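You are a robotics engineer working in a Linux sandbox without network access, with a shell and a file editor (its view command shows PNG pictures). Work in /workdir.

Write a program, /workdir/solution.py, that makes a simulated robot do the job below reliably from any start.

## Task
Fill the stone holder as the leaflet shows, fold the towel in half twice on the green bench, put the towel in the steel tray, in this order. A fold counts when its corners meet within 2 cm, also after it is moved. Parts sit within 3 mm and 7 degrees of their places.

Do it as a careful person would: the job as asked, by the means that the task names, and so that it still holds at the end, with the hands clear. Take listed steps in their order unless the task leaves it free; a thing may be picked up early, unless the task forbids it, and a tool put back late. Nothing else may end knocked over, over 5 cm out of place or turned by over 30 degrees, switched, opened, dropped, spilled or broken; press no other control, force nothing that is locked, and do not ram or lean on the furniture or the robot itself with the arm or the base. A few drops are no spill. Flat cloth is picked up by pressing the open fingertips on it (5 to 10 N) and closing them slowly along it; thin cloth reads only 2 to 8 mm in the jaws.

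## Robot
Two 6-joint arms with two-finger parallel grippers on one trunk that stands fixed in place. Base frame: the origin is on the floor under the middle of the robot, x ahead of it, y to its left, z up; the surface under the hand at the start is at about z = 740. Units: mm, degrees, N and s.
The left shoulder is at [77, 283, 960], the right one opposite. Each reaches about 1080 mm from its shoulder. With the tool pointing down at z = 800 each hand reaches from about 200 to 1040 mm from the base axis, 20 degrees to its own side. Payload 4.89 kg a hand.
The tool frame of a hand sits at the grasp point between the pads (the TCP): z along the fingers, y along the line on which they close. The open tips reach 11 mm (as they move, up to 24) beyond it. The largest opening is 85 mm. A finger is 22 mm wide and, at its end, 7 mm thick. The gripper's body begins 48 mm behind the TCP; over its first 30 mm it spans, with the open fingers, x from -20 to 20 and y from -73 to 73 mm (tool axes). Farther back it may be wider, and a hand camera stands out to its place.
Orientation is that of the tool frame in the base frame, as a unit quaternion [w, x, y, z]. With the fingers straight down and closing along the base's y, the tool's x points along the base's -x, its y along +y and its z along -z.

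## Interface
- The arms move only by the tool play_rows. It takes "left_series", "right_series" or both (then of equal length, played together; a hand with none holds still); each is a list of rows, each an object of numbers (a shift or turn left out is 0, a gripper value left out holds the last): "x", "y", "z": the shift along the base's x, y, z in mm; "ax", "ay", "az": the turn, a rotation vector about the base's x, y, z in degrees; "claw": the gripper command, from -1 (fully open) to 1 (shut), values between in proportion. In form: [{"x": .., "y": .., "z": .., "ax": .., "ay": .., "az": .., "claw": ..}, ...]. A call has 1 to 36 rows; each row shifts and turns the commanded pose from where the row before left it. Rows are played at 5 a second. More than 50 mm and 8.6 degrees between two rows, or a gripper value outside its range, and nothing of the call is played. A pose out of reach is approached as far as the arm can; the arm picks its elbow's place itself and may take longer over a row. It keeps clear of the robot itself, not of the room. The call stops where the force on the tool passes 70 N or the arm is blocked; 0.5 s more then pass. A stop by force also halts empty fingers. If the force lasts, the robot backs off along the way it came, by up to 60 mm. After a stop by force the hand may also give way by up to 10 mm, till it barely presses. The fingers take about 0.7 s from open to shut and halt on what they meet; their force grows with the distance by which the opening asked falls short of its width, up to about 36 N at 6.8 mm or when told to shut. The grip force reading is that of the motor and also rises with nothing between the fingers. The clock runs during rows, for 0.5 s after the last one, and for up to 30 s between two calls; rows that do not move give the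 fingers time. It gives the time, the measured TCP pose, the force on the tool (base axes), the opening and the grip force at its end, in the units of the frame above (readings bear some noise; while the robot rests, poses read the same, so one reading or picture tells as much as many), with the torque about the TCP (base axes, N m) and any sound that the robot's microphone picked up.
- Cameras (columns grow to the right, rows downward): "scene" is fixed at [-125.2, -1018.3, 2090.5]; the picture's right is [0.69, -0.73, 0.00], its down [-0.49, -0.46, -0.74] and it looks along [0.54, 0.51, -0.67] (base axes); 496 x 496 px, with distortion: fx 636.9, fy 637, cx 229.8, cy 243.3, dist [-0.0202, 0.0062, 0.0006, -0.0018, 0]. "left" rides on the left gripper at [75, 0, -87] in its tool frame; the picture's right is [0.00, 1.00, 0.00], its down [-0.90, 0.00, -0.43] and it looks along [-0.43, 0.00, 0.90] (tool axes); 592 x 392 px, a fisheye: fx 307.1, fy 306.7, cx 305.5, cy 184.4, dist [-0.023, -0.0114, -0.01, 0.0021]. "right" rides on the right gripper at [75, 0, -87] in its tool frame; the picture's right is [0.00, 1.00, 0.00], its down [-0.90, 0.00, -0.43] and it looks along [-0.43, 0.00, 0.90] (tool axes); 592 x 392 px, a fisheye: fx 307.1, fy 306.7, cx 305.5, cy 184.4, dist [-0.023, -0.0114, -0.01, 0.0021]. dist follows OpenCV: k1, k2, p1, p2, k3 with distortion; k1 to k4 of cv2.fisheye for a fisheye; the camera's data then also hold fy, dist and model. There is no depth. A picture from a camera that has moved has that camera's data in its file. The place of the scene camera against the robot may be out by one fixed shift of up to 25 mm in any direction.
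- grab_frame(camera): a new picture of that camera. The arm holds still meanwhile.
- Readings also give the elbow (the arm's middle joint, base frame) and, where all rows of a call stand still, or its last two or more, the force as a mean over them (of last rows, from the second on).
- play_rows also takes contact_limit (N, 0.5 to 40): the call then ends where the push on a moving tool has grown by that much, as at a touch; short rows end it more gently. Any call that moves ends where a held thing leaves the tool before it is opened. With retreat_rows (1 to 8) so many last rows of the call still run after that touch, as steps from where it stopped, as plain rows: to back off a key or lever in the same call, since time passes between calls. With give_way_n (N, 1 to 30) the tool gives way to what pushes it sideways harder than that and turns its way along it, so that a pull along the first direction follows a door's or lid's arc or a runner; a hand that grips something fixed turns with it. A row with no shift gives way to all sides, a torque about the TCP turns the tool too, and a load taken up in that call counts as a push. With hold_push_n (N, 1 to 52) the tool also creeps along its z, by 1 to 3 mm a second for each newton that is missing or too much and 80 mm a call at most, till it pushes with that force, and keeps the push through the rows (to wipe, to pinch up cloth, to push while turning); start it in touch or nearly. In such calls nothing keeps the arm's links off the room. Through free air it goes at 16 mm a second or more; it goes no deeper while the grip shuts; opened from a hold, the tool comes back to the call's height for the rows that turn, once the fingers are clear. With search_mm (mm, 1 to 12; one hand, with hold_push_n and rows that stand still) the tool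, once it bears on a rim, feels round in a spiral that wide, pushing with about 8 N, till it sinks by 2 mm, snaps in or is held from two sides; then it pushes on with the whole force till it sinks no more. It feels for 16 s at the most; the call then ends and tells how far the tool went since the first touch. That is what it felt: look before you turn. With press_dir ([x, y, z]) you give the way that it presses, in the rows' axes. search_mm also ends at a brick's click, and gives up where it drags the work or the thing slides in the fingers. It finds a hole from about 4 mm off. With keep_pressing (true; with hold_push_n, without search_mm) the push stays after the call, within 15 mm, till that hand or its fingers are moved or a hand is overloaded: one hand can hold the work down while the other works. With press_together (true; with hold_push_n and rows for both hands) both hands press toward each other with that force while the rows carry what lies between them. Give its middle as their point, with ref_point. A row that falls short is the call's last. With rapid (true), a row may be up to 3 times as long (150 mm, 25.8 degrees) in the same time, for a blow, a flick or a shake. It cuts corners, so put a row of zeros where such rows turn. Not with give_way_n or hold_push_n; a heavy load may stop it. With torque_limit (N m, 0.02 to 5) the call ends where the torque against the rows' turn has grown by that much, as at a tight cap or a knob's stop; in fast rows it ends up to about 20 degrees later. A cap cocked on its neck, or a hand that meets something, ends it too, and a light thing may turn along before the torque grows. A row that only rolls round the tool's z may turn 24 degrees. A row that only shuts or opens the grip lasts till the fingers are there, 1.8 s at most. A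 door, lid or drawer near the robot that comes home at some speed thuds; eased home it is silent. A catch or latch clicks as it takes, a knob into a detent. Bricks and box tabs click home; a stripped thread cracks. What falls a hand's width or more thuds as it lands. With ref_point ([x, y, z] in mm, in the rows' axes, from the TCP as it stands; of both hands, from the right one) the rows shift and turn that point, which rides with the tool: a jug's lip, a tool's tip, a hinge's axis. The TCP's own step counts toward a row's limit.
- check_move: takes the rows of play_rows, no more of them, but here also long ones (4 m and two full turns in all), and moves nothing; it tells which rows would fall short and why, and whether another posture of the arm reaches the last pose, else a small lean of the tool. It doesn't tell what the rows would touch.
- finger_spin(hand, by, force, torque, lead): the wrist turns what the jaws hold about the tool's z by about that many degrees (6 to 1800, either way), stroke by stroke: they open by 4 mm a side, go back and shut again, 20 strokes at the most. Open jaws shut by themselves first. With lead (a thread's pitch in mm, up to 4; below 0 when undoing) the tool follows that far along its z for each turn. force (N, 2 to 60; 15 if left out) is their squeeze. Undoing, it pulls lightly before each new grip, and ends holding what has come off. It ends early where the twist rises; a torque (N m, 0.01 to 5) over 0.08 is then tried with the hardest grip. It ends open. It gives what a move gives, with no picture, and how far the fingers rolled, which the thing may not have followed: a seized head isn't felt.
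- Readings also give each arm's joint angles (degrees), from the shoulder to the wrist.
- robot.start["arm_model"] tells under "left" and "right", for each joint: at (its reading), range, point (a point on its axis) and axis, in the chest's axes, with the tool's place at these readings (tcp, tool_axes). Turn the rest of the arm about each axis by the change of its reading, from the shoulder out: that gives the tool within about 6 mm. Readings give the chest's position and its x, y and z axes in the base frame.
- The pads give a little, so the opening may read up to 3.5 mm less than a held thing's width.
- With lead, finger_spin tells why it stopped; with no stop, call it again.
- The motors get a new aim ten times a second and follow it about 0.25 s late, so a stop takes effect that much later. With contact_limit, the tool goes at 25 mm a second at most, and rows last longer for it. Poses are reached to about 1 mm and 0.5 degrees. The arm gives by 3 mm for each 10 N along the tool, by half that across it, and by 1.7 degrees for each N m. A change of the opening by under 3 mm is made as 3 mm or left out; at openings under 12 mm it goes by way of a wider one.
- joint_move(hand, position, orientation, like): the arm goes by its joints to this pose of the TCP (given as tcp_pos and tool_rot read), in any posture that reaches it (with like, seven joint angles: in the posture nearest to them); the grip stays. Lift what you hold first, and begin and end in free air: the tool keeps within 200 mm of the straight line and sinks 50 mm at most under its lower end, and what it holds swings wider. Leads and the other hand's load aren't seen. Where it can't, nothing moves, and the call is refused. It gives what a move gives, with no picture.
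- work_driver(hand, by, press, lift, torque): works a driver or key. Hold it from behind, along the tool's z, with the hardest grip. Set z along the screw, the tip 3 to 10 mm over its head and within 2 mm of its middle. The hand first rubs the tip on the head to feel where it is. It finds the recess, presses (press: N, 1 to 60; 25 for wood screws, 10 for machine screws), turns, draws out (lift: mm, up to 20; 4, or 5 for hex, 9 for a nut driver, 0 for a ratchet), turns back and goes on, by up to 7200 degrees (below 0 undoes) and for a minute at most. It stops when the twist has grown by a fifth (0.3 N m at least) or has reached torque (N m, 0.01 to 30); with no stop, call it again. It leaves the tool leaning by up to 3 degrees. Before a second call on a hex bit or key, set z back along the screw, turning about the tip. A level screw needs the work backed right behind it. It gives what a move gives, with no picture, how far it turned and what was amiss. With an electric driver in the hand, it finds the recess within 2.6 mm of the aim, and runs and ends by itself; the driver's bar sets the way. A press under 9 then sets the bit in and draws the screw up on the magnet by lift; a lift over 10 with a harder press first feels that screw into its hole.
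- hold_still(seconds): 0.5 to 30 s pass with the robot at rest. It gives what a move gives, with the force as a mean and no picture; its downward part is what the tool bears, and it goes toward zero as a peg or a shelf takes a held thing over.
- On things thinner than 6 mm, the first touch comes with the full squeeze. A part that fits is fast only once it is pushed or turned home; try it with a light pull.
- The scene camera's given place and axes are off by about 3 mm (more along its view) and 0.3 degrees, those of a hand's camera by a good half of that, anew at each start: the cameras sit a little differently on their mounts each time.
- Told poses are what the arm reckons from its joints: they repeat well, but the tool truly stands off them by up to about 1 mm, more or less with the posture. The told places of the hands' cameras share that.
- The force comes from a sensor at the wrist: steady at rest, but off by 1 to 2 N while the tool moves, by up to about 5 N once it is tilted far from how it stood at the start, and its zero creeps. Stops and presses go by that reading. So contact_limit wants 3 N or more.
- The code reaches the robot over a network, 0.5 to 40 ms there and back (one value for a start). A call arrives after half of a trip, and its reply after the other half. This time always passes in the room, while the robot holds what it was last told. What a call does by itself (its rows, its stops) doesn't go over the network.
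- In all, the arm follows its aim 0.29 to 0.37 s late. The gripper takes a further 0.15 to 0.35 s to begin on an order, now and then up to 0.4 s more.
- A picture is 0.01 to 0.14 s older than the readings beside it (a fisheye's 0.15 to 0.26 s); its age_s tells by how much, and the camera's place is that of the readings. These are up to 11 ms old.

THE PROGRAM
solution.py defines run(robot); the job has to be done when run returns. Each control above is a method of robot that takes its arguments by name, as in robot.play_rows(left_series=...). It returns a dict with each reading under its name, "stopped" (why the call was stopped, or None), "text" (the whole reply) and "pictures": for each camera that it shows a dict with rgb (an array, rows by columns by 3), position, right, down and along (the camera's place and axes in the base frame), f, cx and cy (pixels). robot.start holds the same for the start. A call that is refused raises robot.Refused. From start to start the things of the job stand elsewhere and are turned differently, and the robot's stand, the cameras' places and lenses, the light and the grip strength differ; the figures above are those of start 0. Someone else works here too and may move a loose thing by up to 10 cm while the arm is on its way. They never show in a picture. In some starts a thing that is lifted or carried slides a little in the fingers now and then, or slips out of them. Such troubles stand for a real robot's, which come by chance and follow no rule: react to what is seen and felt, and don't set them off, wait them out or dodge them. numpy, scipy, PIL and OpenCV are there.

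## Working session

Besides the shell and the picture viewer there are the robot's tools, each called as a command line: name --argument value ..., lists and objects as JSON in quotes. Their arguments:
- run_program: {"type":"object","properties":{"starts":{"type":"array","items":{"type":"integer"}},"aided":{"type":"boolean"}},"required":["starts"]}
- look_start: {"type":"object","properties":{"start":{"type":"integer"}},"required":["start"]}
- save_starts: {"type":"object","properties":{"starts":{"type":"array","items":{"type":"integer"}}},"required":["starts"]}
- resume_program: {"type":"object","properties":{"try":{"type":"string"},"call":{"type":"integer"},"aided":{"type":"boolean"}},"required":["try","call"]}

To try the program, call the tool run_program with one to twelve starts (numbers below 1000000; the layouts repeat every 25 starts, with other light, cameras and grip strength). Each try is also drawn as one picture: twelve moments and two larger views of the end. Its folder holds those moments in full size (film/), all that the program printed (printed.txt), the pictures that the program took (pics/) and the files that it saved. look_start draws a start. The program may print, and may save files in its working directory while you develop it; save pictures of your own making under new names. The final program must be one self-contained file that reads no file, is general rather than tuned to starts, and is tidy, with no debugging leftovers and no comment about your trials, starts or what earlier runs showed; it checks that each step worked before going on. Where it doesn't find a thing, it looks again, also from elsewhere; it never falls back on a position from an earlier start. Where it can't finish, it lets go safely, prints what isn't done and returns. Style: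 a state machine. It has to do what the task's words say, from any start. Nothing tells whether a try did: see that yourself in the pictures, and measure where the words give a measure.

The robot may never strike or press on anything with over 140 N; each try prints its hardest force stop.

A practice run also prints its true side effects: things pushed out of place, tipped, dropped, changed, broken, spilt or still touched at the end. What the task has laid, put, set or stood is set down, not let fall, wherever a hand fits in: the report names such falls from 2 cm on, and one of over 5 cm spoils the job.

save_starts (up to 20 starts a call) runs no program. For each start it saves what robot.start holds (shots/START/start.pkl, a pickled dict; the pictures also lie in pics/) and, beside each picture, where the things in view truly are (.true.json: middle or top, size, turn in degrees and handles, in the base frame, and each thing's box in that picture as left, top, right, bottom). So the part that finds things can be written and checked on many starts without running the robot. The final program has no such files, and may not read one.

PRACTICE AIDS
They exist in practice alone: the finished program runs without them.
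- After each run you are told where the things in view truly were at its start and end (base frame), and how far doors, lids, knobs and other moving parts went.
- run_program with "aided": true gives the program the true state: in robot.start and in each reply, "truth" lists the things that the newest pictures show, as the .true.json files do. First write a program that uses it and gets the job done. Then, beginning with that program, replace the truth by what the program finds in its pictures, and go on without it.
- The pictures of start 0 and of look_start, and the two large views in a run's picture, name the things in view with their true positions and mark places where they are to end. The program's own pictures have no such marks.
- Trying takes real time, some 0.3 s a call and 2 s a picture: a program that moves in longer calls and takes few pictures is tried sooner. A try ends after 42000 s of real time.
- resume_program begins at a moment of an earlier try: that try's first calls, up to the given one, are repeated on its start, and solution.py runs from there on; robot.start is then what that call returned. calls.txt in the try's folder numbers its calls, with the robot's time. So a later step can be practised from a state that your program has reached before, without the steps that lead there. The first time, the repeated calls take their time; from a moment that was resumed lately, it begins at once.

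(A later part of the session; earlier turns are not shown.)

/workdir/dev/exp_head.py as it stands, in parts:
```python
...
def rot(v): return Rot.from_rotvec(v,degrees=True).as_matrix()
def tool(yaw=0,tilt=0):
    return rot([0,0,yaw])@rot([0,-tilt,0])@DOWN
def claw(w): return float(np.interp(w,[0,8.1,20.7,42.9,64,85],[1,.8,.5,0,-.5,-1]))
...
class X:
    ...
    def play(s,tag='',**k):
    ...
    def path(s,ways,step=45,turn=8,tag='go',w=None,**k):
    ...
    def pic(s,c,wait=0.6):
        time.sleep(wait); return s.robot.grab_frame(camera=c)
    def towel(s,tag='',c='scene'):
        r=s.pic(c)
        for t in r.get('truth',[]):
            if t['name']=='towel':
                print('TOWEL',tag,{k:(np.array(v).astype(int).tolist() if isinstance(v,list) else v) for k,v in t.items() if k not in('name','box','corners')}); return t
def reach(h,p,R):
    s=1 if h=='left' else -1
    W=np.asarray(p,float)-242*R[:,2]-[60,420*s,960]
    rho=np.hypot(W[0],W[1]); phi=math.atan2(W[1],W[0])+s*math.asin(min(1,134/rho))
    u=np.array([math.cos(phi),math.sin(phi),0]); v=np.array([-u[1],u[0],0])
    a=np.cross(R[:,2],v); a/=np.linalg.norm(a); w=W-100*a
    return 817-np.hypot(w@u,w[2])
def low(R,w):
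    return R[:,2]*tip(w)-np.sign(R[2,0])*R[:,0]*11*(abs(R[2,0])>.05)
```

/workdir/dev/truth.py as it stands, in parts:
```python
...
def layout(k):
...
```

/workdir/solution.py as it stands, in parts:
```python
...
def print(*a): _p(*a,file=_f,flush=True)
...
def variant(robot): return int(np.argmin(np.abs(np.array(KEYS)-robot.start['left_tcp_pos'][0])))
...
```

```bash
cd /workdir; python dev/tl.py runs/020*
```

```text
020_start106 {w:50,last:0,force:8} w2.9 w2.4 W[2.9,2.4] E1=[[-3,4],[-13,3]]top756 w4.8 w9.6 W[4.8,9.6] down2=104 
   END2=105 top768 long[6,6,27,-39] lat[-37,-47,37,48]
020_start131 {w:56,last:0} w2.7 w2.7 W[2.7,2.7] E1=[[-3,4],[-6,6]]top756 w4.1 w4.1 W[4.1,3.7] SHORT left 9.0 [821. 213. 77 down2=21 SHORT right 8.0 [500. -50. 9 
   END2=21 top766 long[-7,-3,11,-1] lat[-4,-5,8,0] w4.8 W3.7 END3=31 top780 c[938, 480, 749]
020_start156 {w:50,last:0,force:18} w2.8 w2.8 W[2.8,2.8] E1=[[-2,5],[-7,6]]top757 w3.2 w10.0 SHORT left 11.0 [900.  61. 9 SHORT right 10.0 [763. -14. W[3.2,9.6] down2=159 
   END2=159 top780 long[1,3,67,-72] lat[-59,-70,59,70]
020_start181 {w:50,last:0,over:25} w2.7 w2.7 W[2.7,2.7] E1=[[-3,4],[-7,5]]top755 w4.2 w9.5 SHORT right 8.0 [772.  -8. 9 W[4.2,9.1] down2=128 
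   END2=130 top773 long[5,-10,55,-50] lat[-53,-37,66,23]
020_start31 {w:50,last:3} w2.5 w2.5 W[2.5,2.5] E1=[[-4,2],[-9,4]]top755 w4.0 w10.8 W[3.6,10.4] down2=125 SHORT right 8.0 [500. -50. 9 SHORT left 8.0 [830. 150. 93 
   END2=127 top777 long[7,2,53,-62] lat[-46,-50,66,30]
020_start56 {w:44,last:0} w2.8 w2.4 W[2.8,2.4] E1=[[-2,5],[-16,3]]top757 w4.5 w9.4 W[4.5,9.1] down2=115 SHORT left 9.0 [830. 150. 93 
   END2=116 top773 long[-9,17,31,-39] lat[-38,-48,33,53]
020_start6 {w:50,last:0} w2.4 w2.4 W[2.4,2.4] E1=[[-5,1],[-17,4]]top756 w4.5 w9.3 W[2.7,8.7] down2=111 SHORT left 8.0 [821. 214. 77 
   END2=112 top775 long[1,-2,46,-45] lat[-44,-52,49,47]
020_start81 {w:44,last:3} w2.4 w2.4 W[2.4,2.4] E1=[[-5,1],[-9,2]]top755 w5.3 w5.6 W[4.8,4.8] down2=19 SHORT right 8.0 [682. 141. 7 SHORT left 8.0 [830. 150. 93 
   END2=19 top759 long[-3,-7,7,4] lat[-4,-4,9,-1] w4.8 W4.4 END3=27 top773 c[944, 466, 748]
```

```bash
cd /workdir; ls; ls dev runs | head -80
```

```text
dev
pics
runs
shots
solution.py
start0
tmp
dev:
ba0.py
ba1.py
cam0.py
exp_fold.py
exp_head.py
exp_mid.py
exp_p2.py
exp_q.py
tl.py
tl.sh
truth.py

runs:
003_start9
004_start0
005_start2
006_start10
008_start31
008_start56
008_start6
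008_start81
009_start106
009_start131
009_start31
009_start56
009_start6
009_start81
010_start31
010_start56
010_start6
010_start81
011_start31
011_start56
011_start6
011_start81
012_start31
012_start56
012_start6
012_start81
013_start6
014_start31
014_start56
014_start6
014_start81
015_start106
015_start131
015_start31
015_start56
015_start6
015_start81
016_start31
016_start56
016_start6
016_start81
017_start6
018_start6
019_start31
019_start56
019_start6
019_start81
020_start106
020_start131
020_start156
020_start181
020_start31
020_start56
020_start6
020_start81
```

```bash
cd /workdir; cat dev/exp_head.py; cat dev/exp_q.py; cat dev/tl.py
```

```text
import numpy as np, time, math
from scipy.spatial.transform import Rotation as Rot

_f=open('log.txt','w')
_p=print
def print(*a): _p(*a,file=_f,flush=True)
def q2R(q): return Rot.from_quat([q[1],q[2],q[3],q[0]]).as_matrix()
DOWN=np.array([[-1.,0,0],[0,1,0],[0,0,-1]])
def rot(v): return Rot.from_rotvec(v,degrees=True).as_matrix()
def tool(yaw=0,tilt=0):
    return rot([0,0,yaw])@rot([0,-tilt,0])@DOWN
def claw(w): return float(np.interp(w,[0,8.1,20.7,42.9,64,85],[1,.8,.5,0,-.5,-1]))
def tip(w): return float(np.interp(w,[0,17,30,43,64,85],[24.3,24.2,23.3,21.8,17.8,11]))
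class X:
    def __init__(s,robot):
        s.robot=robot; s.r=robot.start; s.cmd={h:s.pose(h) for h in('left','right')}
    def pose(s,h): return np.array(s.r[h+'_tcp_pos']),q2R(s.r[h+'_tool_rot'])
    def say(s,h,tag=''):
        r=s.r; p,R=s.pose(h)
        print(tag,h[0],p,Rot.from_matrix(R@DOWN.T).as_rotvec(degrees=True).round(1),'w',r[h+'_width'],'g',r[h+'_grip_force'],'F',r[h+'_contact_force'],(r['stopped'] or '')[:70],'t',r['time'])
    def play(s,tag='',**k):
        s.r=s.robot.play_rows(**k)
        for h in('left','right'):
            if h+'_series' in k:
                if tag: s.say(h,tag)
                p,R=s.cmd[h]
                for r in k[h+'_series']:
                    p=p+[r.get(a,0) for a in 'xyz']; R=rot([r.get(a,0) for a in('ax','ay','az')])@R
                off=np.linalg.norm(p-s.pose(h)[0])
                if off>8 and not s.r['stopped'] and 'hold_push_n' not in k: print('SHORT',h,off.round(),p.round(),s.r['text'][:250])
                s.cmd[h]=s.pose(h) if s.r['stopped'] or 'hold_push_n' in k or off>8 else (p,R)
        return s.r
    def path(s,ways,step=45,turn=8,tag='go',w=None,**k):
        rows={h:[] for h in ways}; cur={h:s.cmd[h] for h in ways}
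        for i in range(len(next(iter(ways.values())))):
            D={}
            for h in ways:
                p,R=ways[h][i]; p=np.array(p,float); assert p[2]>750; D[h]=(p-cur[h][0],Rot.from_matrix(R@cur[h][1].T).as_rotvec(degrees=True)); cur[h]=(p,R)
            n=max(max(1,math.ceil(np.linalg.norm(d)/step),math.ceil(np.linalg.norm(v)/turn)) for d,v in D.values())
            for h,(d,v) in D.items():
                r=dict(zip(('x','y','z','ax','ay','az'),map(float,np.r_[d,v]/n)))
                if w is not None: r['claw']=claw(w)
                rows[h]+=[dict(r) for _ in range(n)]
        N=len(next(iter(rows.values())))
        for a in range(0,N,36):
            s.play(tag if a+36>=N else '',**{h+'_series':rows[h][a:a+36] for h in rows},**k)
            if s.r['stopped']: print('STOP',s.r['stopped'][:150]); break
        return s.r
    def go(s,h,p,R=None,**k): return s.path({h:[(p,s.cmd[h][1] if R is None else R)]},**k)
    def pic(s,c,wait=0.6):
        time.sleep(wait); return s.robot.grab_frame(camera=c)
    def towel(s,tag='',c='scene'):
        r=s.pic(c)
        for t in r.get('truth',[]):
            if t['name']=='towel':
                print('TOWEL',tag,{k:(np.array(v).astype(int).tolist() if isinstance(v,list) else v) for k,v in t.items() if k not in('name','box','corners')}); return t
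def reach(h,p,R):
    s=1 if h=='left' else -1
    W=np.asarray(p,float)-242*R[:,2]-[60,420*s,960]
    rho=np.hypot(W[0],W[1]); phi=math.atan2(W[1],W[0])+s*math.asin(min(1,134/rho))
    u=np.array([math.cos(phi),math.sin(phi),0]); v=np.array([-u[1],u[0],0])
    a=np.cross(R[:,2],v); a/=np.linalg.norm(a); w=W-100*a
    return 817-np.hypot(w@u,w[2])
def low(R,w):
    return R[:,2]*tip(w)-np.sign(R[2,0])*R[:,0]*11*(abs(R[2,0])>.05)
KEYS=[605.3]+[672.3, 624.1, 514.5, 622.4, 625.7, 618.6, 559.6]
def variant(robot): return int(np.argmin(np.abs(np.array(KEYS)-robot.start['left_tcp_pos'][0])))
def thing(r,name): return next((t for t in r['truth'] if t['name']==name),None)
S={'left':1,'right':-1}; UP=np.array([0,0,1.])
def dv(a): return np.array([math.cos(math.radians(a)),math.sin(math.radians(a)),0])
def az(v): return math.degrees(math.atan2(v[1],v[0]))
def lean(a,t): return rot(t*np.cross(UP,dv(a)))
def cam(a): return tool(a-180)
def pinch(x,spec,w,force=6,last=0):
    P={h:np.array(c,float)-low(R,w) for h,(c,R,s) in spec.items()}
    x.path({h:[(P[h]+[0,0,60],spec[h][1])] for h in spec},w=w,tag='')
    x.path({h:[(P[h]+[0,0,7],spec[h][1])] for h in spec},step=25,tag='')
    x.play('press',**{h+'_series':[{}]*6 for h in spec},hold_push_n=force,press_dir=[0,0,-1])
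    ws=list(np.linspace(w,13,round((w-13)/7)+1))+[last]
    x.play('close',**{h+'_series':[dict(claw=claw(v),x=spec[h][2][0]*(p-v)/w,y=spec[h][2][1]*(p-v)/w) for p,v in zip(ws,ws[1:])]+[{}]*2 for h in spec},hold_push_n=force,press_dir=[0,0,-1])
def fit(h,tipp,R):
    b=az(np.array([60,420*S[h],0])-tipp)
    for t in range(0,50,2):
        Q=lean(b,t)@R; p=tipp-Q[:,2]*24
        if reach(h,p,Q)>=20: break
    return p,Q
def hang_lay(x,hands,n0,end,n1,L,slope=1.2,tilt=20,hi=20,rel=10,floor=741,step=20,name='',wopen=30,out=22,rise=30,apart=0):
    G={h:x.cmd[h][0]+x.cmd[h][1][:,2]*24 for h in hands}; R0={h:x.cmd[h][1] for h in hands}
    m=np.mean([G[h] for h in hands],0); d=dv(n1)
    def way(h,c,z,k,t):
        a=n0+(n1-n0)*k; Q=rot([0,0,a-n0]); off=Q@(G[h]-m)
        return fit(h,np.array([c[0]+off[0],c[1]+off[1],floor+z]),lean(a,t)@lean(az(off),apart*k)@Q@R0[h])
    end=np.r_[end[:2],0]; top=L+18; c0=end-d*slope*(top-rel); m1=m+(c0-m)*.3
    x.path({h:[way(h,m,L*.6,0,0),way(h,m1,top+10,.3,hi*.3),way(h,c0,top+10,1,hi)] for h in hands},step=25,tag='hang')
    x.towel('hang'+name); print('W',[x.r[h+'_width'] for h in hands])
    x.path({h:[way(h,c0+(end-c0)*k,top+(rel-top)*k,1,hi+(tilt-hi)*k) for k in(0,.33,.67,1)] for h in hands},step=step,tag='laid'); x.towel('down'+name)
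    x.path({h:[way(h,end,rel+4,1,tilt)] for h in hands},w=wopen,tag='')
    x.play('',**{h+'_series':[{}]*3 for h in hands})
    x.path({h:[way(h,end+d*out,rel+rise,1,tilt),way(h,end+d*out,100,1,tilt*.5)] for h in hands},step=25,tag='')
TH=28
def fold1(x,C,f,cy,w=36,side=20,skew=0,**k):
    M={'left':(C[0]+C[3])/2,'right':(C[1]+C[2])/2}
    u=M['left']-M['right']; u[2]=0; u/=np.linalg.norm(u); a=az(u)-90
    spec={h:(M[h]-S[h]*(side*u-skew*dv(a)),cam(a+180-90*S[h]),np.zeros(3)) for h in S}
    x.path({h:[fit(h,spec[h][0]+[0,0,130],spec[h][1])] for h in S},tag='',w=w)
    pinch(x,spec,w); m=np.array([f+180,cy-25,0])
    hang_lay(x,list(S),a,m+dv(TH)*72,TH,183-w/2,name='1',tilt=8,hi=0,out=25,rise=4,**k)
    x.path({'left':[fit('left',m+dv(TH)*70+[0,0,910],cam(180+TH))],'right':[([560,m[1]-200,950],tool(0,25))]},tag=''); return x.towel('end1','left')
def fold2(x,C,f,cy,w=50,over=15,force=12,last=3,off=0,**k):
    A=(C[0]+C[3])/2; B=(C[1]+C[2])/2; n=az(A-B); d=dv(n-90); o=(A+B)/2-dv(n)*off; o[2]=742
    spec={'left':(o+d*(180-over),cam(n-90),np.zeros(3)),'right':(o+d*over,cam(n+90),np.zeros(3))}
    x.go('left',*fit('left',spec['left'][0]+[0,40,130],cam(n)),tag='',w=w)
    x.path({h:[(spec[h][0]+[0,0,110],spec[h][1])] for h in S},tag='',w=w)
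    pinch(x,spec,w,force,last); x.towel('pinch2','right'); x.pic('left',0)
    e=[f+115,min(cy+40,190)]
    hang_lay(x,list(S),n,e,TH+90,159-w/2,name='2',floor=743,tilt=20,hi=10,apart=9,**k)
    x.path({'right':[([500,-50,950],tool(0,25))],'left':[(x.cmd['left'][0]+[0,30,50],cam(90))]},tag='');x.go('left',[f+190,e[1]-20,930],cam(180+TH-30),tag=''); return x.towel('end2','left')
def drag(x,t,tray,w=40,force=7,inset=24,high=65,step=15):
    Q=np.array(t['corners'],float); print('rect',Q.tolist()); F=np.array(t['own_corners']).mean(0)
    C=Q[np.argmax(np.linalg.norm(Q-F,axis=1))]; a=az(C-F); c=C-dv(a)*inset; c[2]=745
    R=cam(a+90); h='left'
    x.go(h,c+[0,0,130],R,tag='',w=w); pinch(x,{h:(c,R,np.zeros(3))},w,force); x.towel('pinch3','left')
    T=np.array(tray['top']); b=tray['yaw']+135; e=T+dv(b)*82; mid=T-dv(b)*90
    def way(p,z,a,t): 
        R=lean(180,t)@cam(a+90); p=np.array([p[0],p[1],741+z])-R[:,2]*24
        if reach(h,p,R)<12: print('REACH',h,p.round(),round(reach(h,p,R)))
        return p,R
    a1=az(mid-c)
    x.path({h:[way(c+dv(a)*25,high*.7,a,0),way(mid,high,(a1+b)/2,5),way(T,high,b,15)]},step=step,tag=''); x.towel('hang3','left'); print('W',x.r['left_width'])
    x.path({h:[way(e-dv(b)*40,high*.8,b,22),way(e,18,b,25)]},step=step,tag=''); x.towel('down3')
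    x.play('',left_series=[dict(claw=claw(26))]+[{}]*3)
    x.path({h:[way(e,70,b,25)]},step=20,tag='')
    x.go(h,T+[-20,0,170],tool(0,25),tag=''); return x.towel('end3','left')
import sys,re,numpy as np,os
for d in sys.argv[1:]:
    out=[d[5:]]
    for l in open(d+'/log.txt'):
        if l.startswith('{'): out.append(l.strip().replace("'",'').replace(' ',''))
        elif l.startswith('close'): out.append('w'+re.search(r' w (\S+)',l)[1])
        elif l.startswith('W '): out.append(l.strip().replace(' ',''))
        elif l.startswith(('SHORT','REACH','STOP')): out.append(l[:28].strip())
        elif l.startswith('TOWEL'):
            tag=l.split()[1]; t=eval(l[l.index('{'):]); C=np.array(t['own_corners'],float)
            D=np.linalg.norm(C[:,None]-C[None],axis=2)
            if tag=='end1': u=np.array([[.88,.47],[-.47,.88]]); out.append(f"E1={np.round([u@(C[0]-C[3])[:2],u@(C[1]-C[2])[:2]]).astype(int).tolist()}top{t['top_z']:.0f}".replace(', ',','))
            elif tag in('down2',): out.append(f"{tag}={D.max():.0f}")
            elif tag=='end2':
                u=np.array([[.47,-.88],[.88,.47]]); P=(C[:,:2]-C[:,:2].mean(0))@u.T; out.append(f"\n   END2={D.max():.0f} top{t['top_z']:.0f} long{P[:,0].round().astype(int).tolist()} lat{P[:,1].round().astype(int).tolist()}".replace(', ',','))
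            elif tag=='end3': out.append(f"END3={D.max():.0f} top{t['top_z']:.0f} c{t['centre']}")
            elif 0: out.append(f"\n   {tag.upper()}={D.max():.0f} top{t['top_z']:.0f} open{t['lies_open']} {(C-C[0]*[1,1,0]-[0,0,740]).astype(int).tolist()}".replace(', ',','))
    print(*out)
```

```bash
cd /workdir
tail -30 solution.py; python3 dev/tl.py runs/019* ; python3 -c "
from dev.truth import *
L=layout(6)
for k,v in L.items(): print(k,{a:b for a,b in v.items() if a not in('box','name')})" | cut -c1-330
```

```text
    A=(C[0]+C[3])/2; B=(C[1]+C[2])/2; n=az(A-B); d=dv(n-90); o=(A+B)/2-dv(n)*off; o[2]=742
    spec={'left':(o+d*(180-over),cam(n-90),np.zeros(3)),'right':(o+d*over,cam(n+90),np.zeros(3))}
    x.go('left',*fit('left',spec['left'][0]+[0,40,130],cam(n)),tag='',w=w)
    x.path({h:[(spec[h][0]+[0,0,110],spec[h][1])] for h in S},tag='',w=w)
    pinch(x,spec,w,force,last); x.towel('pinch2','right'); x.pic('left',0)
    e=[f+115,min(cy+40,190)]
    hang_lay(x,list(S),n,e,TH+90,159-w/2,name='2',floor=743,tilt=20,hi=10,apart=9,**k)
    x.path({'right':[([500,-50,950],tool(0,25))],'left':[(x.cmd['left'][0]+[0,30,50],cam(90))]},tag='');x.go('left',[f+190,e[1]-20,930],cam(180+TH-30),tag=''); return x.towel('end2','left')
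def drag(x,t,tray,w=40,force=7,inset=24,high=65,step=15):
    Q=np.array(t['corners'],float); print('rect',Q.tolist()); F=np.array(t['own_corners']).mean(0)
    C=Q[np.argmax(np.linalg.norm(Q-F,axis=1))]; a=az(C-F); c=C-dv(a)*inset; c[2]=745
    R=cam(a+90); h='left'
    x.go(h,c+[0,0,130],R,tag='',w=w); pinch(x,{h:(c,R,np.zeros(3))},w,force); x.towel('pinch3','left')
    T=np.array(tray['top']); b=tray['yaw']+135; e=T+dv(b)*82; mid=T-dv(b)*90
    def way(p,z,a,t): 
        R=lean(180,t)@cam(a+90); p=np.array([p[0],p[1],741+z])-R[:,2]*24
        if reach(h,p,R)<12: print('REACH',h,p.round(),round(reach(h,p,R)))
        return p,R
    a1=az(mid-c)
    x.path({h:[way(c+dv(a)*25,high*.7,a,0),way(mid,high,(a1+b)/2,5),way(T,high,b,15)]},step=step,tag=''); x.towel('hang3','left'); print('W',x.r['left_width'])
    x.path({h:[way(e-dv(b)*40,high*.8,b,22),way(e,18,b,25)]},step=step,tag=''); x.towel('down3')
    x.play('',left_series=[dict(claw=claw(26))]+[{}]*3)
    x.path({h:[way(e,70,b,25)]},step=20,tag='')
    x.go(h,T+[-20,0,170],tool(0,25),tag=''); return x.towel('end3','left')
def run(robot):
    x=X(robot); t=x.towel('start'); C=np.array(t['own_corners']); tray=thing(robot.start,'cloth tray')
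    v=[dict(w=50,last=0),dict(w=50,last=3),dict(w=44,last=0),dict(w=44,last=3),dict(w=50,last=0,force=8),dict(w=56,last=0),dict(w=50,last=0,force=18),dict(w=50,last=0,over=25)][variant(robot)]
    print(v); t=fold1(x,C,640,130); t=fold2(x,np.array(t['own_corners']),640,130,off=3,**v)
    C=np.array(t['own_corners'])
    if np.ptp(C,axis=0).max()<45: drag(x,t,tray,high=55)
019_start31 {w:60}{high:50} w2.5 w3.2 W[2.5,2.5] STOP stopped in row 5 (left E1=[[-3,1],[-8,3]]top754 w5.1 w4.4 W[4.4,4.4] down2=34 SHORT right 8.0 [677. 158. 8 SHORT left 8.0 [808. 259. 91 
   END2=34 top774 long[-16,-2,11,7] lat[-11,-4,9,6] w7.2 W5.5 END3=35 top777 c[934, 474, 749]
019_start56 {last:0}{high:60} w2.8 w2.4 W[2.8,2.4] STOP stopped in row 5 (left E1=[[-2,2],[-16,3]]top757 w3.8 w4.5 W[3.5,4.5] SHORT left 15.0 [816. 213. 7 SHORT right 26.0 [686. 143. down2=18 SHORT left 76.0 [807. 228. 8 SHORT right 76.0 [677. 159. 
   END2=18 top761 long[-6,5,0,0] lat[6,-9,-4,8] w2.4 W2.4 END3=9 top764 c[934, 475, 748]
019_start6 {}{high:50} w2.4 w2.4 W[2.4,2.4] STOP stopped in row 5 (left E1=[[-3,3],[-11,5]]top757 w3.9 w5.1 W[3.9,4.5] SHORT left 15.0 [816. 211. 7 SHORT right 28.0 [685. 144. down2=16 SHORT right 12.0 [685. 144. SHORT left 62.0 [808. 227. 8 SHORT right 73.0 [677. 160. 
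   END2=17 top761 long[-7,2,7,-2] lat[1,-8,-1,8] w3.6 W3.3 END3=16 top773 c[943, 468, 749]
019_start81 {w:44}{high:45} w2.4 w2.4 W[2.4,2.4] STOP stopped in row 5 (left E1=[[-1,4],[-12,7]]top756 w6.5 w4.4 W[5.6,4.4] SHORT left 33.0 [816. 212. 7 SHORT right 45.0 [685. 144. down2=19 SHORT right 19.0 [685. 144. SHORT left 61.0 [808. 228. 8 SHORT right 72.0 [677. 159. 
   END2=19 top761 long[-5,-4,9,0] lat[5,-11,3,3] w4.8 W2.0 END3=17 top762 c[922, 470, 749]
coarse water stone {'centre': [720.0, -101.0, 765.0], 'size': [26.0, 150.0, 50.0], 'yaw': -85.0, 'tilt': 0, 'foot_top_z': [740.0, 790.0]}
medium water stone {'centre': [722.0, -172.0, 765.0], 'size': [22.0, 140.0, 50.0], 'yaw': -106.0, 'tilt': 0, 'foot_top_z': [740.0, 790.0]}
fine water stone {'centre': [773.0, -241.0, 765.0], 'size': [18.0, 130.0, 50.0], 'yaw': -79.0, 'tilt': 0, 'foot_top_z': [740.0, 790.0]}
leather strop {'centre': [753.0, -305.0, 763.0], 'size': [15.0, 150.0, 46.0], 'yaw': -100.0, 'tilt': 0, 'foot_top_z': [740.0, 786.0]}
long slip stone {'centre': [829.0, -379.0, 762.0], 'size': [14.0, 75.0, 44.0], 'yaw': 56.0, 'tilt': 0, 'foot_top_z': [740.0, 784.0]}
short slip stone {'centre': [682.0, -367.0, 762.0], 'size': [16.0, 50.0, 44.0], 'yaw': -128.0, 'tilt': 0, 'foot_top_z': [740.0, 784.0]}
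rubbing stone {'centre': [699.0, 555.0, 767.0], 'size': [24.0, 34.0, 55.0], 'yaw': 157.0, 'tilt': 0, 'foot_top_z': [740.0, 795.0]}
polishing bar {'centre': [706.0, 342.0, 770.0], 'size': [28.0, 26.0, 60.0], 'yaw': 109.0, 'tilt': 0, 'foot_top_z': [740.0, 800.0]}
honing oil flask {'centre': [745.0, 397.0, 790.0], 'size': [34.0, 34.0, 100.0], 'yaw': 76.0, 'tilt': 0, 'foot_top_z': [740.0, 840.0]}
towel {'centre': [855.0, 130.0, 742.0], 'corners': [[678.0, 286.0, 741.0], [678.0, -26.0, 741.0], [1033.0, -25.0, 741.0], [1033.0, 286.0, 742.0]], 'top_z': 759.0, 'own_corners': [[678.0, 286.0, 741.0], [678.0, -26.0, 741.0], [1033.0, -25.0, 741.0], [1033.0, 286.0, 742.0]], 'lies_open': 0.96}
green bench {'top': [985.0, 130.0, 740.0], 'size': [1180.0, 690.0], 'yaw': -90.0}
cloth tray {'top': [934.0, 474.0, 744.0], 'size': [229.0, 229.0], 'yaw': -68.0}
steel tray {'centre': [934.0, 474.0, 751.0], 'size': [235.0, 235.0, 22.0], 'yaw': -68.0, 'tilt': 0, 'foot_top_z': [740.0, 762.0]}
```

View /workdir/runs/019_start6/film.png

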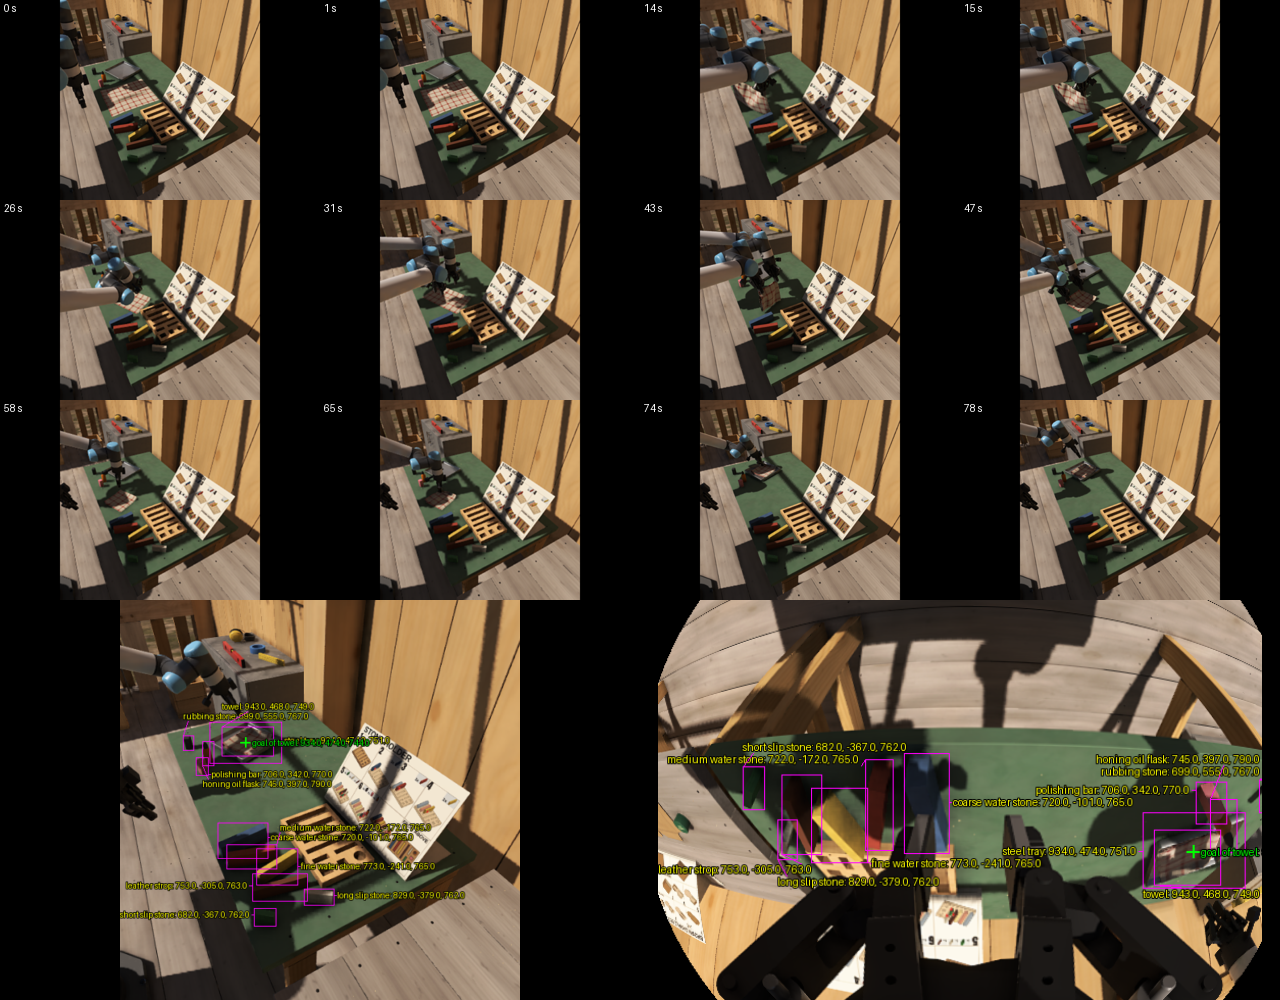

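```bash
cd /workdir; cat > dev/exp_r.py <<'E'
def thing(r,name): return next((t for t in r['truth'] if t['name']==name),None)
S={'left':1,'right':-1}; UP=np.array([0,0,1.])
def dv(a): return np.array([math.cos(math.radians(a)),math.sin(math.radians(a)),0])
def az(v): return math.degrees(math.atan2(v[1],v[0]))
def lean(a,t): return rot(t*np.cross(UP,dv(a)))
def cam(a): return tool(a-180)
def pinch(x,spec,w,force=6,last=0):
    P={h:np.array(c,float)-low(R,w) for h,(c,R) in spec.items()}
    x.path({h:[(P[h]+[0,0,60],spec[h][1])] for h in spec},w=w,tag='')
    x.path({h:[(P[h]+[0,0,7],spec[h][1])] for h in spec},step=25,tag='')
    x.play('press',**{h+'_series':[{}]*6 for h in spec},hold_push_n=force,press_dir=[0,0,-1])
    ws=list(np.linspace(w,13,round((w-13)/7)+1))+[last]
    x.play('close',**{h+'_series':[dict(claw=claw(v)) for v in ws[1:]]+[{}]*2 for h in spec},hold_push_n=force,press_dir=[0,0,-1])
def fit(h,tipp,R):
    b=az(np.array([60,420*S[h],0])-tipp)
    for t in range(0,50,2):
        Q=lean(b,t)@R; p=tipp-Q[:,2]*24
        if reach(h,p,Q)>=20: break
    return p,Q
def fold1(x,C,f,cy,w=36,side=20,over=22,slope=1.25,tilt=20,hi=15,rel=10,step=20,wopen=30,out=22,rise=30,spread=4,ys=80):
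    M={'left':(C[0]+C[3])/2,'right':(C[1]+C[2])/2}
    u=M['left']-M['right']; u[2]=0; u/=np.linalg.norm(u); a=az(u)-90
    spec={h:(M[h]-S[h]*side*u,cam(a-90)) for h in S}
    x.path({h:[fit(h,spec[h][0]+[0,0,130],spec[h][1])] for h in S},tag='',w=w)
    pinch(x,spec,w); L=183-w/2; top=L+18
    m=(M['left']+M['right'])/2; half=np.linalg.norm(spec['left'][0]-spec['right'][0])/2+spread/2
    def way(h,c,z,k,t):
        b=a+(-90-a)*k
        return fit(h,np.array([c[0],c[1],741+z])+S[h]*half*dv(b+90),lean(b+180,t)@cam(b-90))
    d=dv(90); end=np.array([f-over+side+half,cy+ys,0]); c0=end-d*slope*(top-rel); m1=m+(c0-m)*.3
    x.path({h:[way(h,m,L*.6,0,0),way(h,m1,top+10,.15,0),way(h,m+(c0-m)*.7,top+10,.6,hi*.5),way(h,c0,top+10,1,hi)] for h in S},step=25,turn=6,tag='hang')
    x.towel('hang1'); print('W',[x.r[h+'_width'] for h in S])
    x.path({h:[way(h,c0+(end-c0)*k,top+(rel-top)*k,1,hi+(tilt-hi)*k) for k in(0,.33,.67,1)] for h in S},step=step,tag='laid'); x.towel('down1')
    x.play('',**{h+'_series':[dict(claw=claw(wopen))]+[{}]*3 for h in S})
    x.path({h:[way(h,end+d*out,rel+rise,1,tilt),way(h,end+d*out,130,1,tilt*.5)] for h in S},step=25,tag='')
    return x.towel('end1','right')
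def face(h,t,splay):
    return rot([0,-t,0])@rot([-S[h]*splay,0,0])@cam(90*S[h])
E
cat > tmp/run.py <<'E'
def run(robot):
    x=X(robot); t=x.towel('start'); C=np.array(t['own_corners'])
    v=[dict(),dict(over=28),dict(over=16),dict(tilt=28,hi=20)][variant(robot)%4]
    print(v); t=fold1(x,C,640,130,**v); C=np.array(t['own_corners'],float)
    x.path({'right':[([560,-50,950],tool(0,10))],'left':[([800,330,950],tool(0,10))]},tag='')
    x.path({'right':[([520,30,850],face('right',45,20))],'left':[([520,270,850],face('left',45,20))]},tag='',w=40)
    x.towel('e','left');x.pic('right',0)
    x.path({'right':[([560,55,740],face('right',90,20))],'left':[([560,205,740],face('left',90,20))]},tag='face')
    print(x.r['text'][:600])
    x.pic('left');x.pic('right',0);x.pic('scene',0)
E
cat dev/exp_head.py dev/exp_r.py tmp/run.py > solution.py
```

```text
(no output)
```

run_program --starts '[6,31]' --aided true

```text
start 6: the program crashed; ended at 1 s after 1 calls; force stops 0; side effects: none; picture: runs/021_start6/film.png
truly, at the start (base frame, mm): coarse water stone middle [720.0, -101.0, 765.0], turned -85.0 degrees; medium water stone middle [722.0, -172.0, 765.0], turned -106.0 degrees; fine water stone middle [773.0, -241.0, 765.0], turned -79.0 degrees; leather strop middle [753.0, -305.0, 763.0], turned -100.0 degrees; long slip stone middle [829.0, -379.0, 762.0], turned 56.0 degrees; short slip stone middle [682.0, -367.0, 762.0], turned -128.0 degrees; rubbing stone middle [699.0, 555.0, 767.0], turned 157.0 degrees; polishing bar middle [706.0, 342.0, 770.0], turned 109.0 degrees; honing oil flask middle [745.0, 397.0, 790.0], turned 76.0 degrees; towel middle [855.0, 130.0, 742.0], its own corners [[678.0, 286.0, 741.0], [678.0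, -26.0, 741.0], [1033.0, -25.0, 741.0], [1033.0, 286.0, 742.0]], 96% lying open; green bench top [985.0, 130.0, 740.0], turned -90.0 degrees; cloth tray top [934.0, 474.0, 744.0], turned -68.0 degrees
truly, at the end (base frame, mm): coarse water stone middle [720.0, -101.0, 765.0], turned -85.0 degrees; medium water stone middle [722.0, -172.0, 765.0], turned -106.0 degrees; fine water stone middle [773.0, -241.0, 765.0], turned -79.0 degrees; leather strop middle [753.0, -305.0, 763.0], turned -100.0 degrees; long slip stone middle [829.0, -379.0, 762.0], turned 56.0 degrees; short slip stone middle [682.0, -367.0, 762.0], turned -128.0 degrees; rubbing stone middle [699.0, 555.0, 767.0], turned 157.0 degrees; polishing bar middle [706.0, 342.0, 770.0], turned 109.0 degrees; honing oil flask middle [745.0, 397.0, 790.0], turned 76.0 degrees; towel middle [855.0, 130.0, 742.0], its own corners [[678.0, 286.0, 741.0], [678.0, -26.0, 741.0], [1033.0, -25.0, 741.0], [1033.0, 286.0, 742.0]], 96% lying open; green bench top [985.0, 130.0, 740.0], turned -90.0 degrees; cloth tray top [934.0, 474.0, 744.0], turned -68.0 degrees
Traceback (most recent call last):
  File "solution.py", line 106, in run
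    v=[dict(),dict(over=28),dict(over=16),dict(tilt=28,hi=20)][variant(robot)%4]
                                                               ^^^^^^^
NameError: name 'variant' is not defined

start 31: the program crashed; ended at 1 s after 1 calls; force stops 0; side effects: none; picture: runs/021_start31/film.png
truly, at the start (base frame, mm): coarse water stone middle [720.0, -101.0, 765.0], turned -85.0 degrees; medium water stone middle [722.0, -172.0, 765.0], turned -106.0 degrees; fine water stone middle [773.0, -241.0, 765.0], turned -79.0 degrees; leather strop middle [753.0, -305.0, 763.0], turned -100.0 degrees; long slip stone middle [829.0, -379.0, 762.0], turned 56.0 degrees; short slip stone middle [682.0, -367.0, 762.0], turned -128.0 degrees; rubbing stone middle [699.0, 555.0, 767.0], turned 157.0 degrees; polishing bar middle [706.0, 342.0, 770.0], turned 109.0 degrees; honing oil flask middle [745.0, 397.0, 790.0], turned 76.0 degrees; towel middle [855.0, 130.0, 742.0], its own corners [[678.0, 286.0, 741.0], [678.0, -26.0, 741.0], [1033.0, -25.0, 741.0], [1033.0, 286.0, 742.0]], 96% lying open; green bench top [985.0, 130.0, 740.0], turned -90.0 degrees; cloth tray top [934.0, 474.0, 744.0], turned -68.0 degrees; steel tray middle [934.0, 474.0, 751.0], turned -68.0 degrees
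truly, at the end (base frame, mm): coarse water stone middle [720.0, -101.0, 765.0], turned -85.0 degrees; medium water stone middle [722.0, -172.0, 765.0], turned -106.0 degrees; fine water stone middle [773.0, -241.0, 765.0], turned -79.0 degrees; leather strop middle [753.0, -305.0, 763.0], turned -100.0 degrees; long slip stone middle [829.0, -379.0, 762.0], turned 56.0 degrees; short slip stone middle [682.0, -367.0, 762.0], turned -128.0 degrees; rubbing stone middle [699.0, 555.0, 767.0], turned 157.0 degrees; polishing bar middle [706.0, 342.0, 770.0], turned 109.0 degrees; honing oil flask middle [745.0, 397.0, 790.0], turned 76.0 degrees; towel middle [855.0, 130.0, 742.0], its own corners [[678.0, 286.0, 741.0], [678.0, -26.0, 741.0], [1033.0, -25.0, 741.0], [1033.0, 286.0, 742.0]], 96% lying open; green bench top [985.0, 130.0, 740.0], turned -90.0 degrees; cloth tray top [934.0, 474.0, 744.0], turned -68.0 degrees; steel tray middle [934.0, 474.0, 751.0], turned -68.0 degrees
Traceback (most recent call last):
  File "solution.py", line 106, in run
    v=[dict(),dict(over=28),dict(over=16),dict(tilt=28,hi=20)][variant(robot)%4]
                                                               ^^^^^^^
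NameError: name 'variant' is not defined
```

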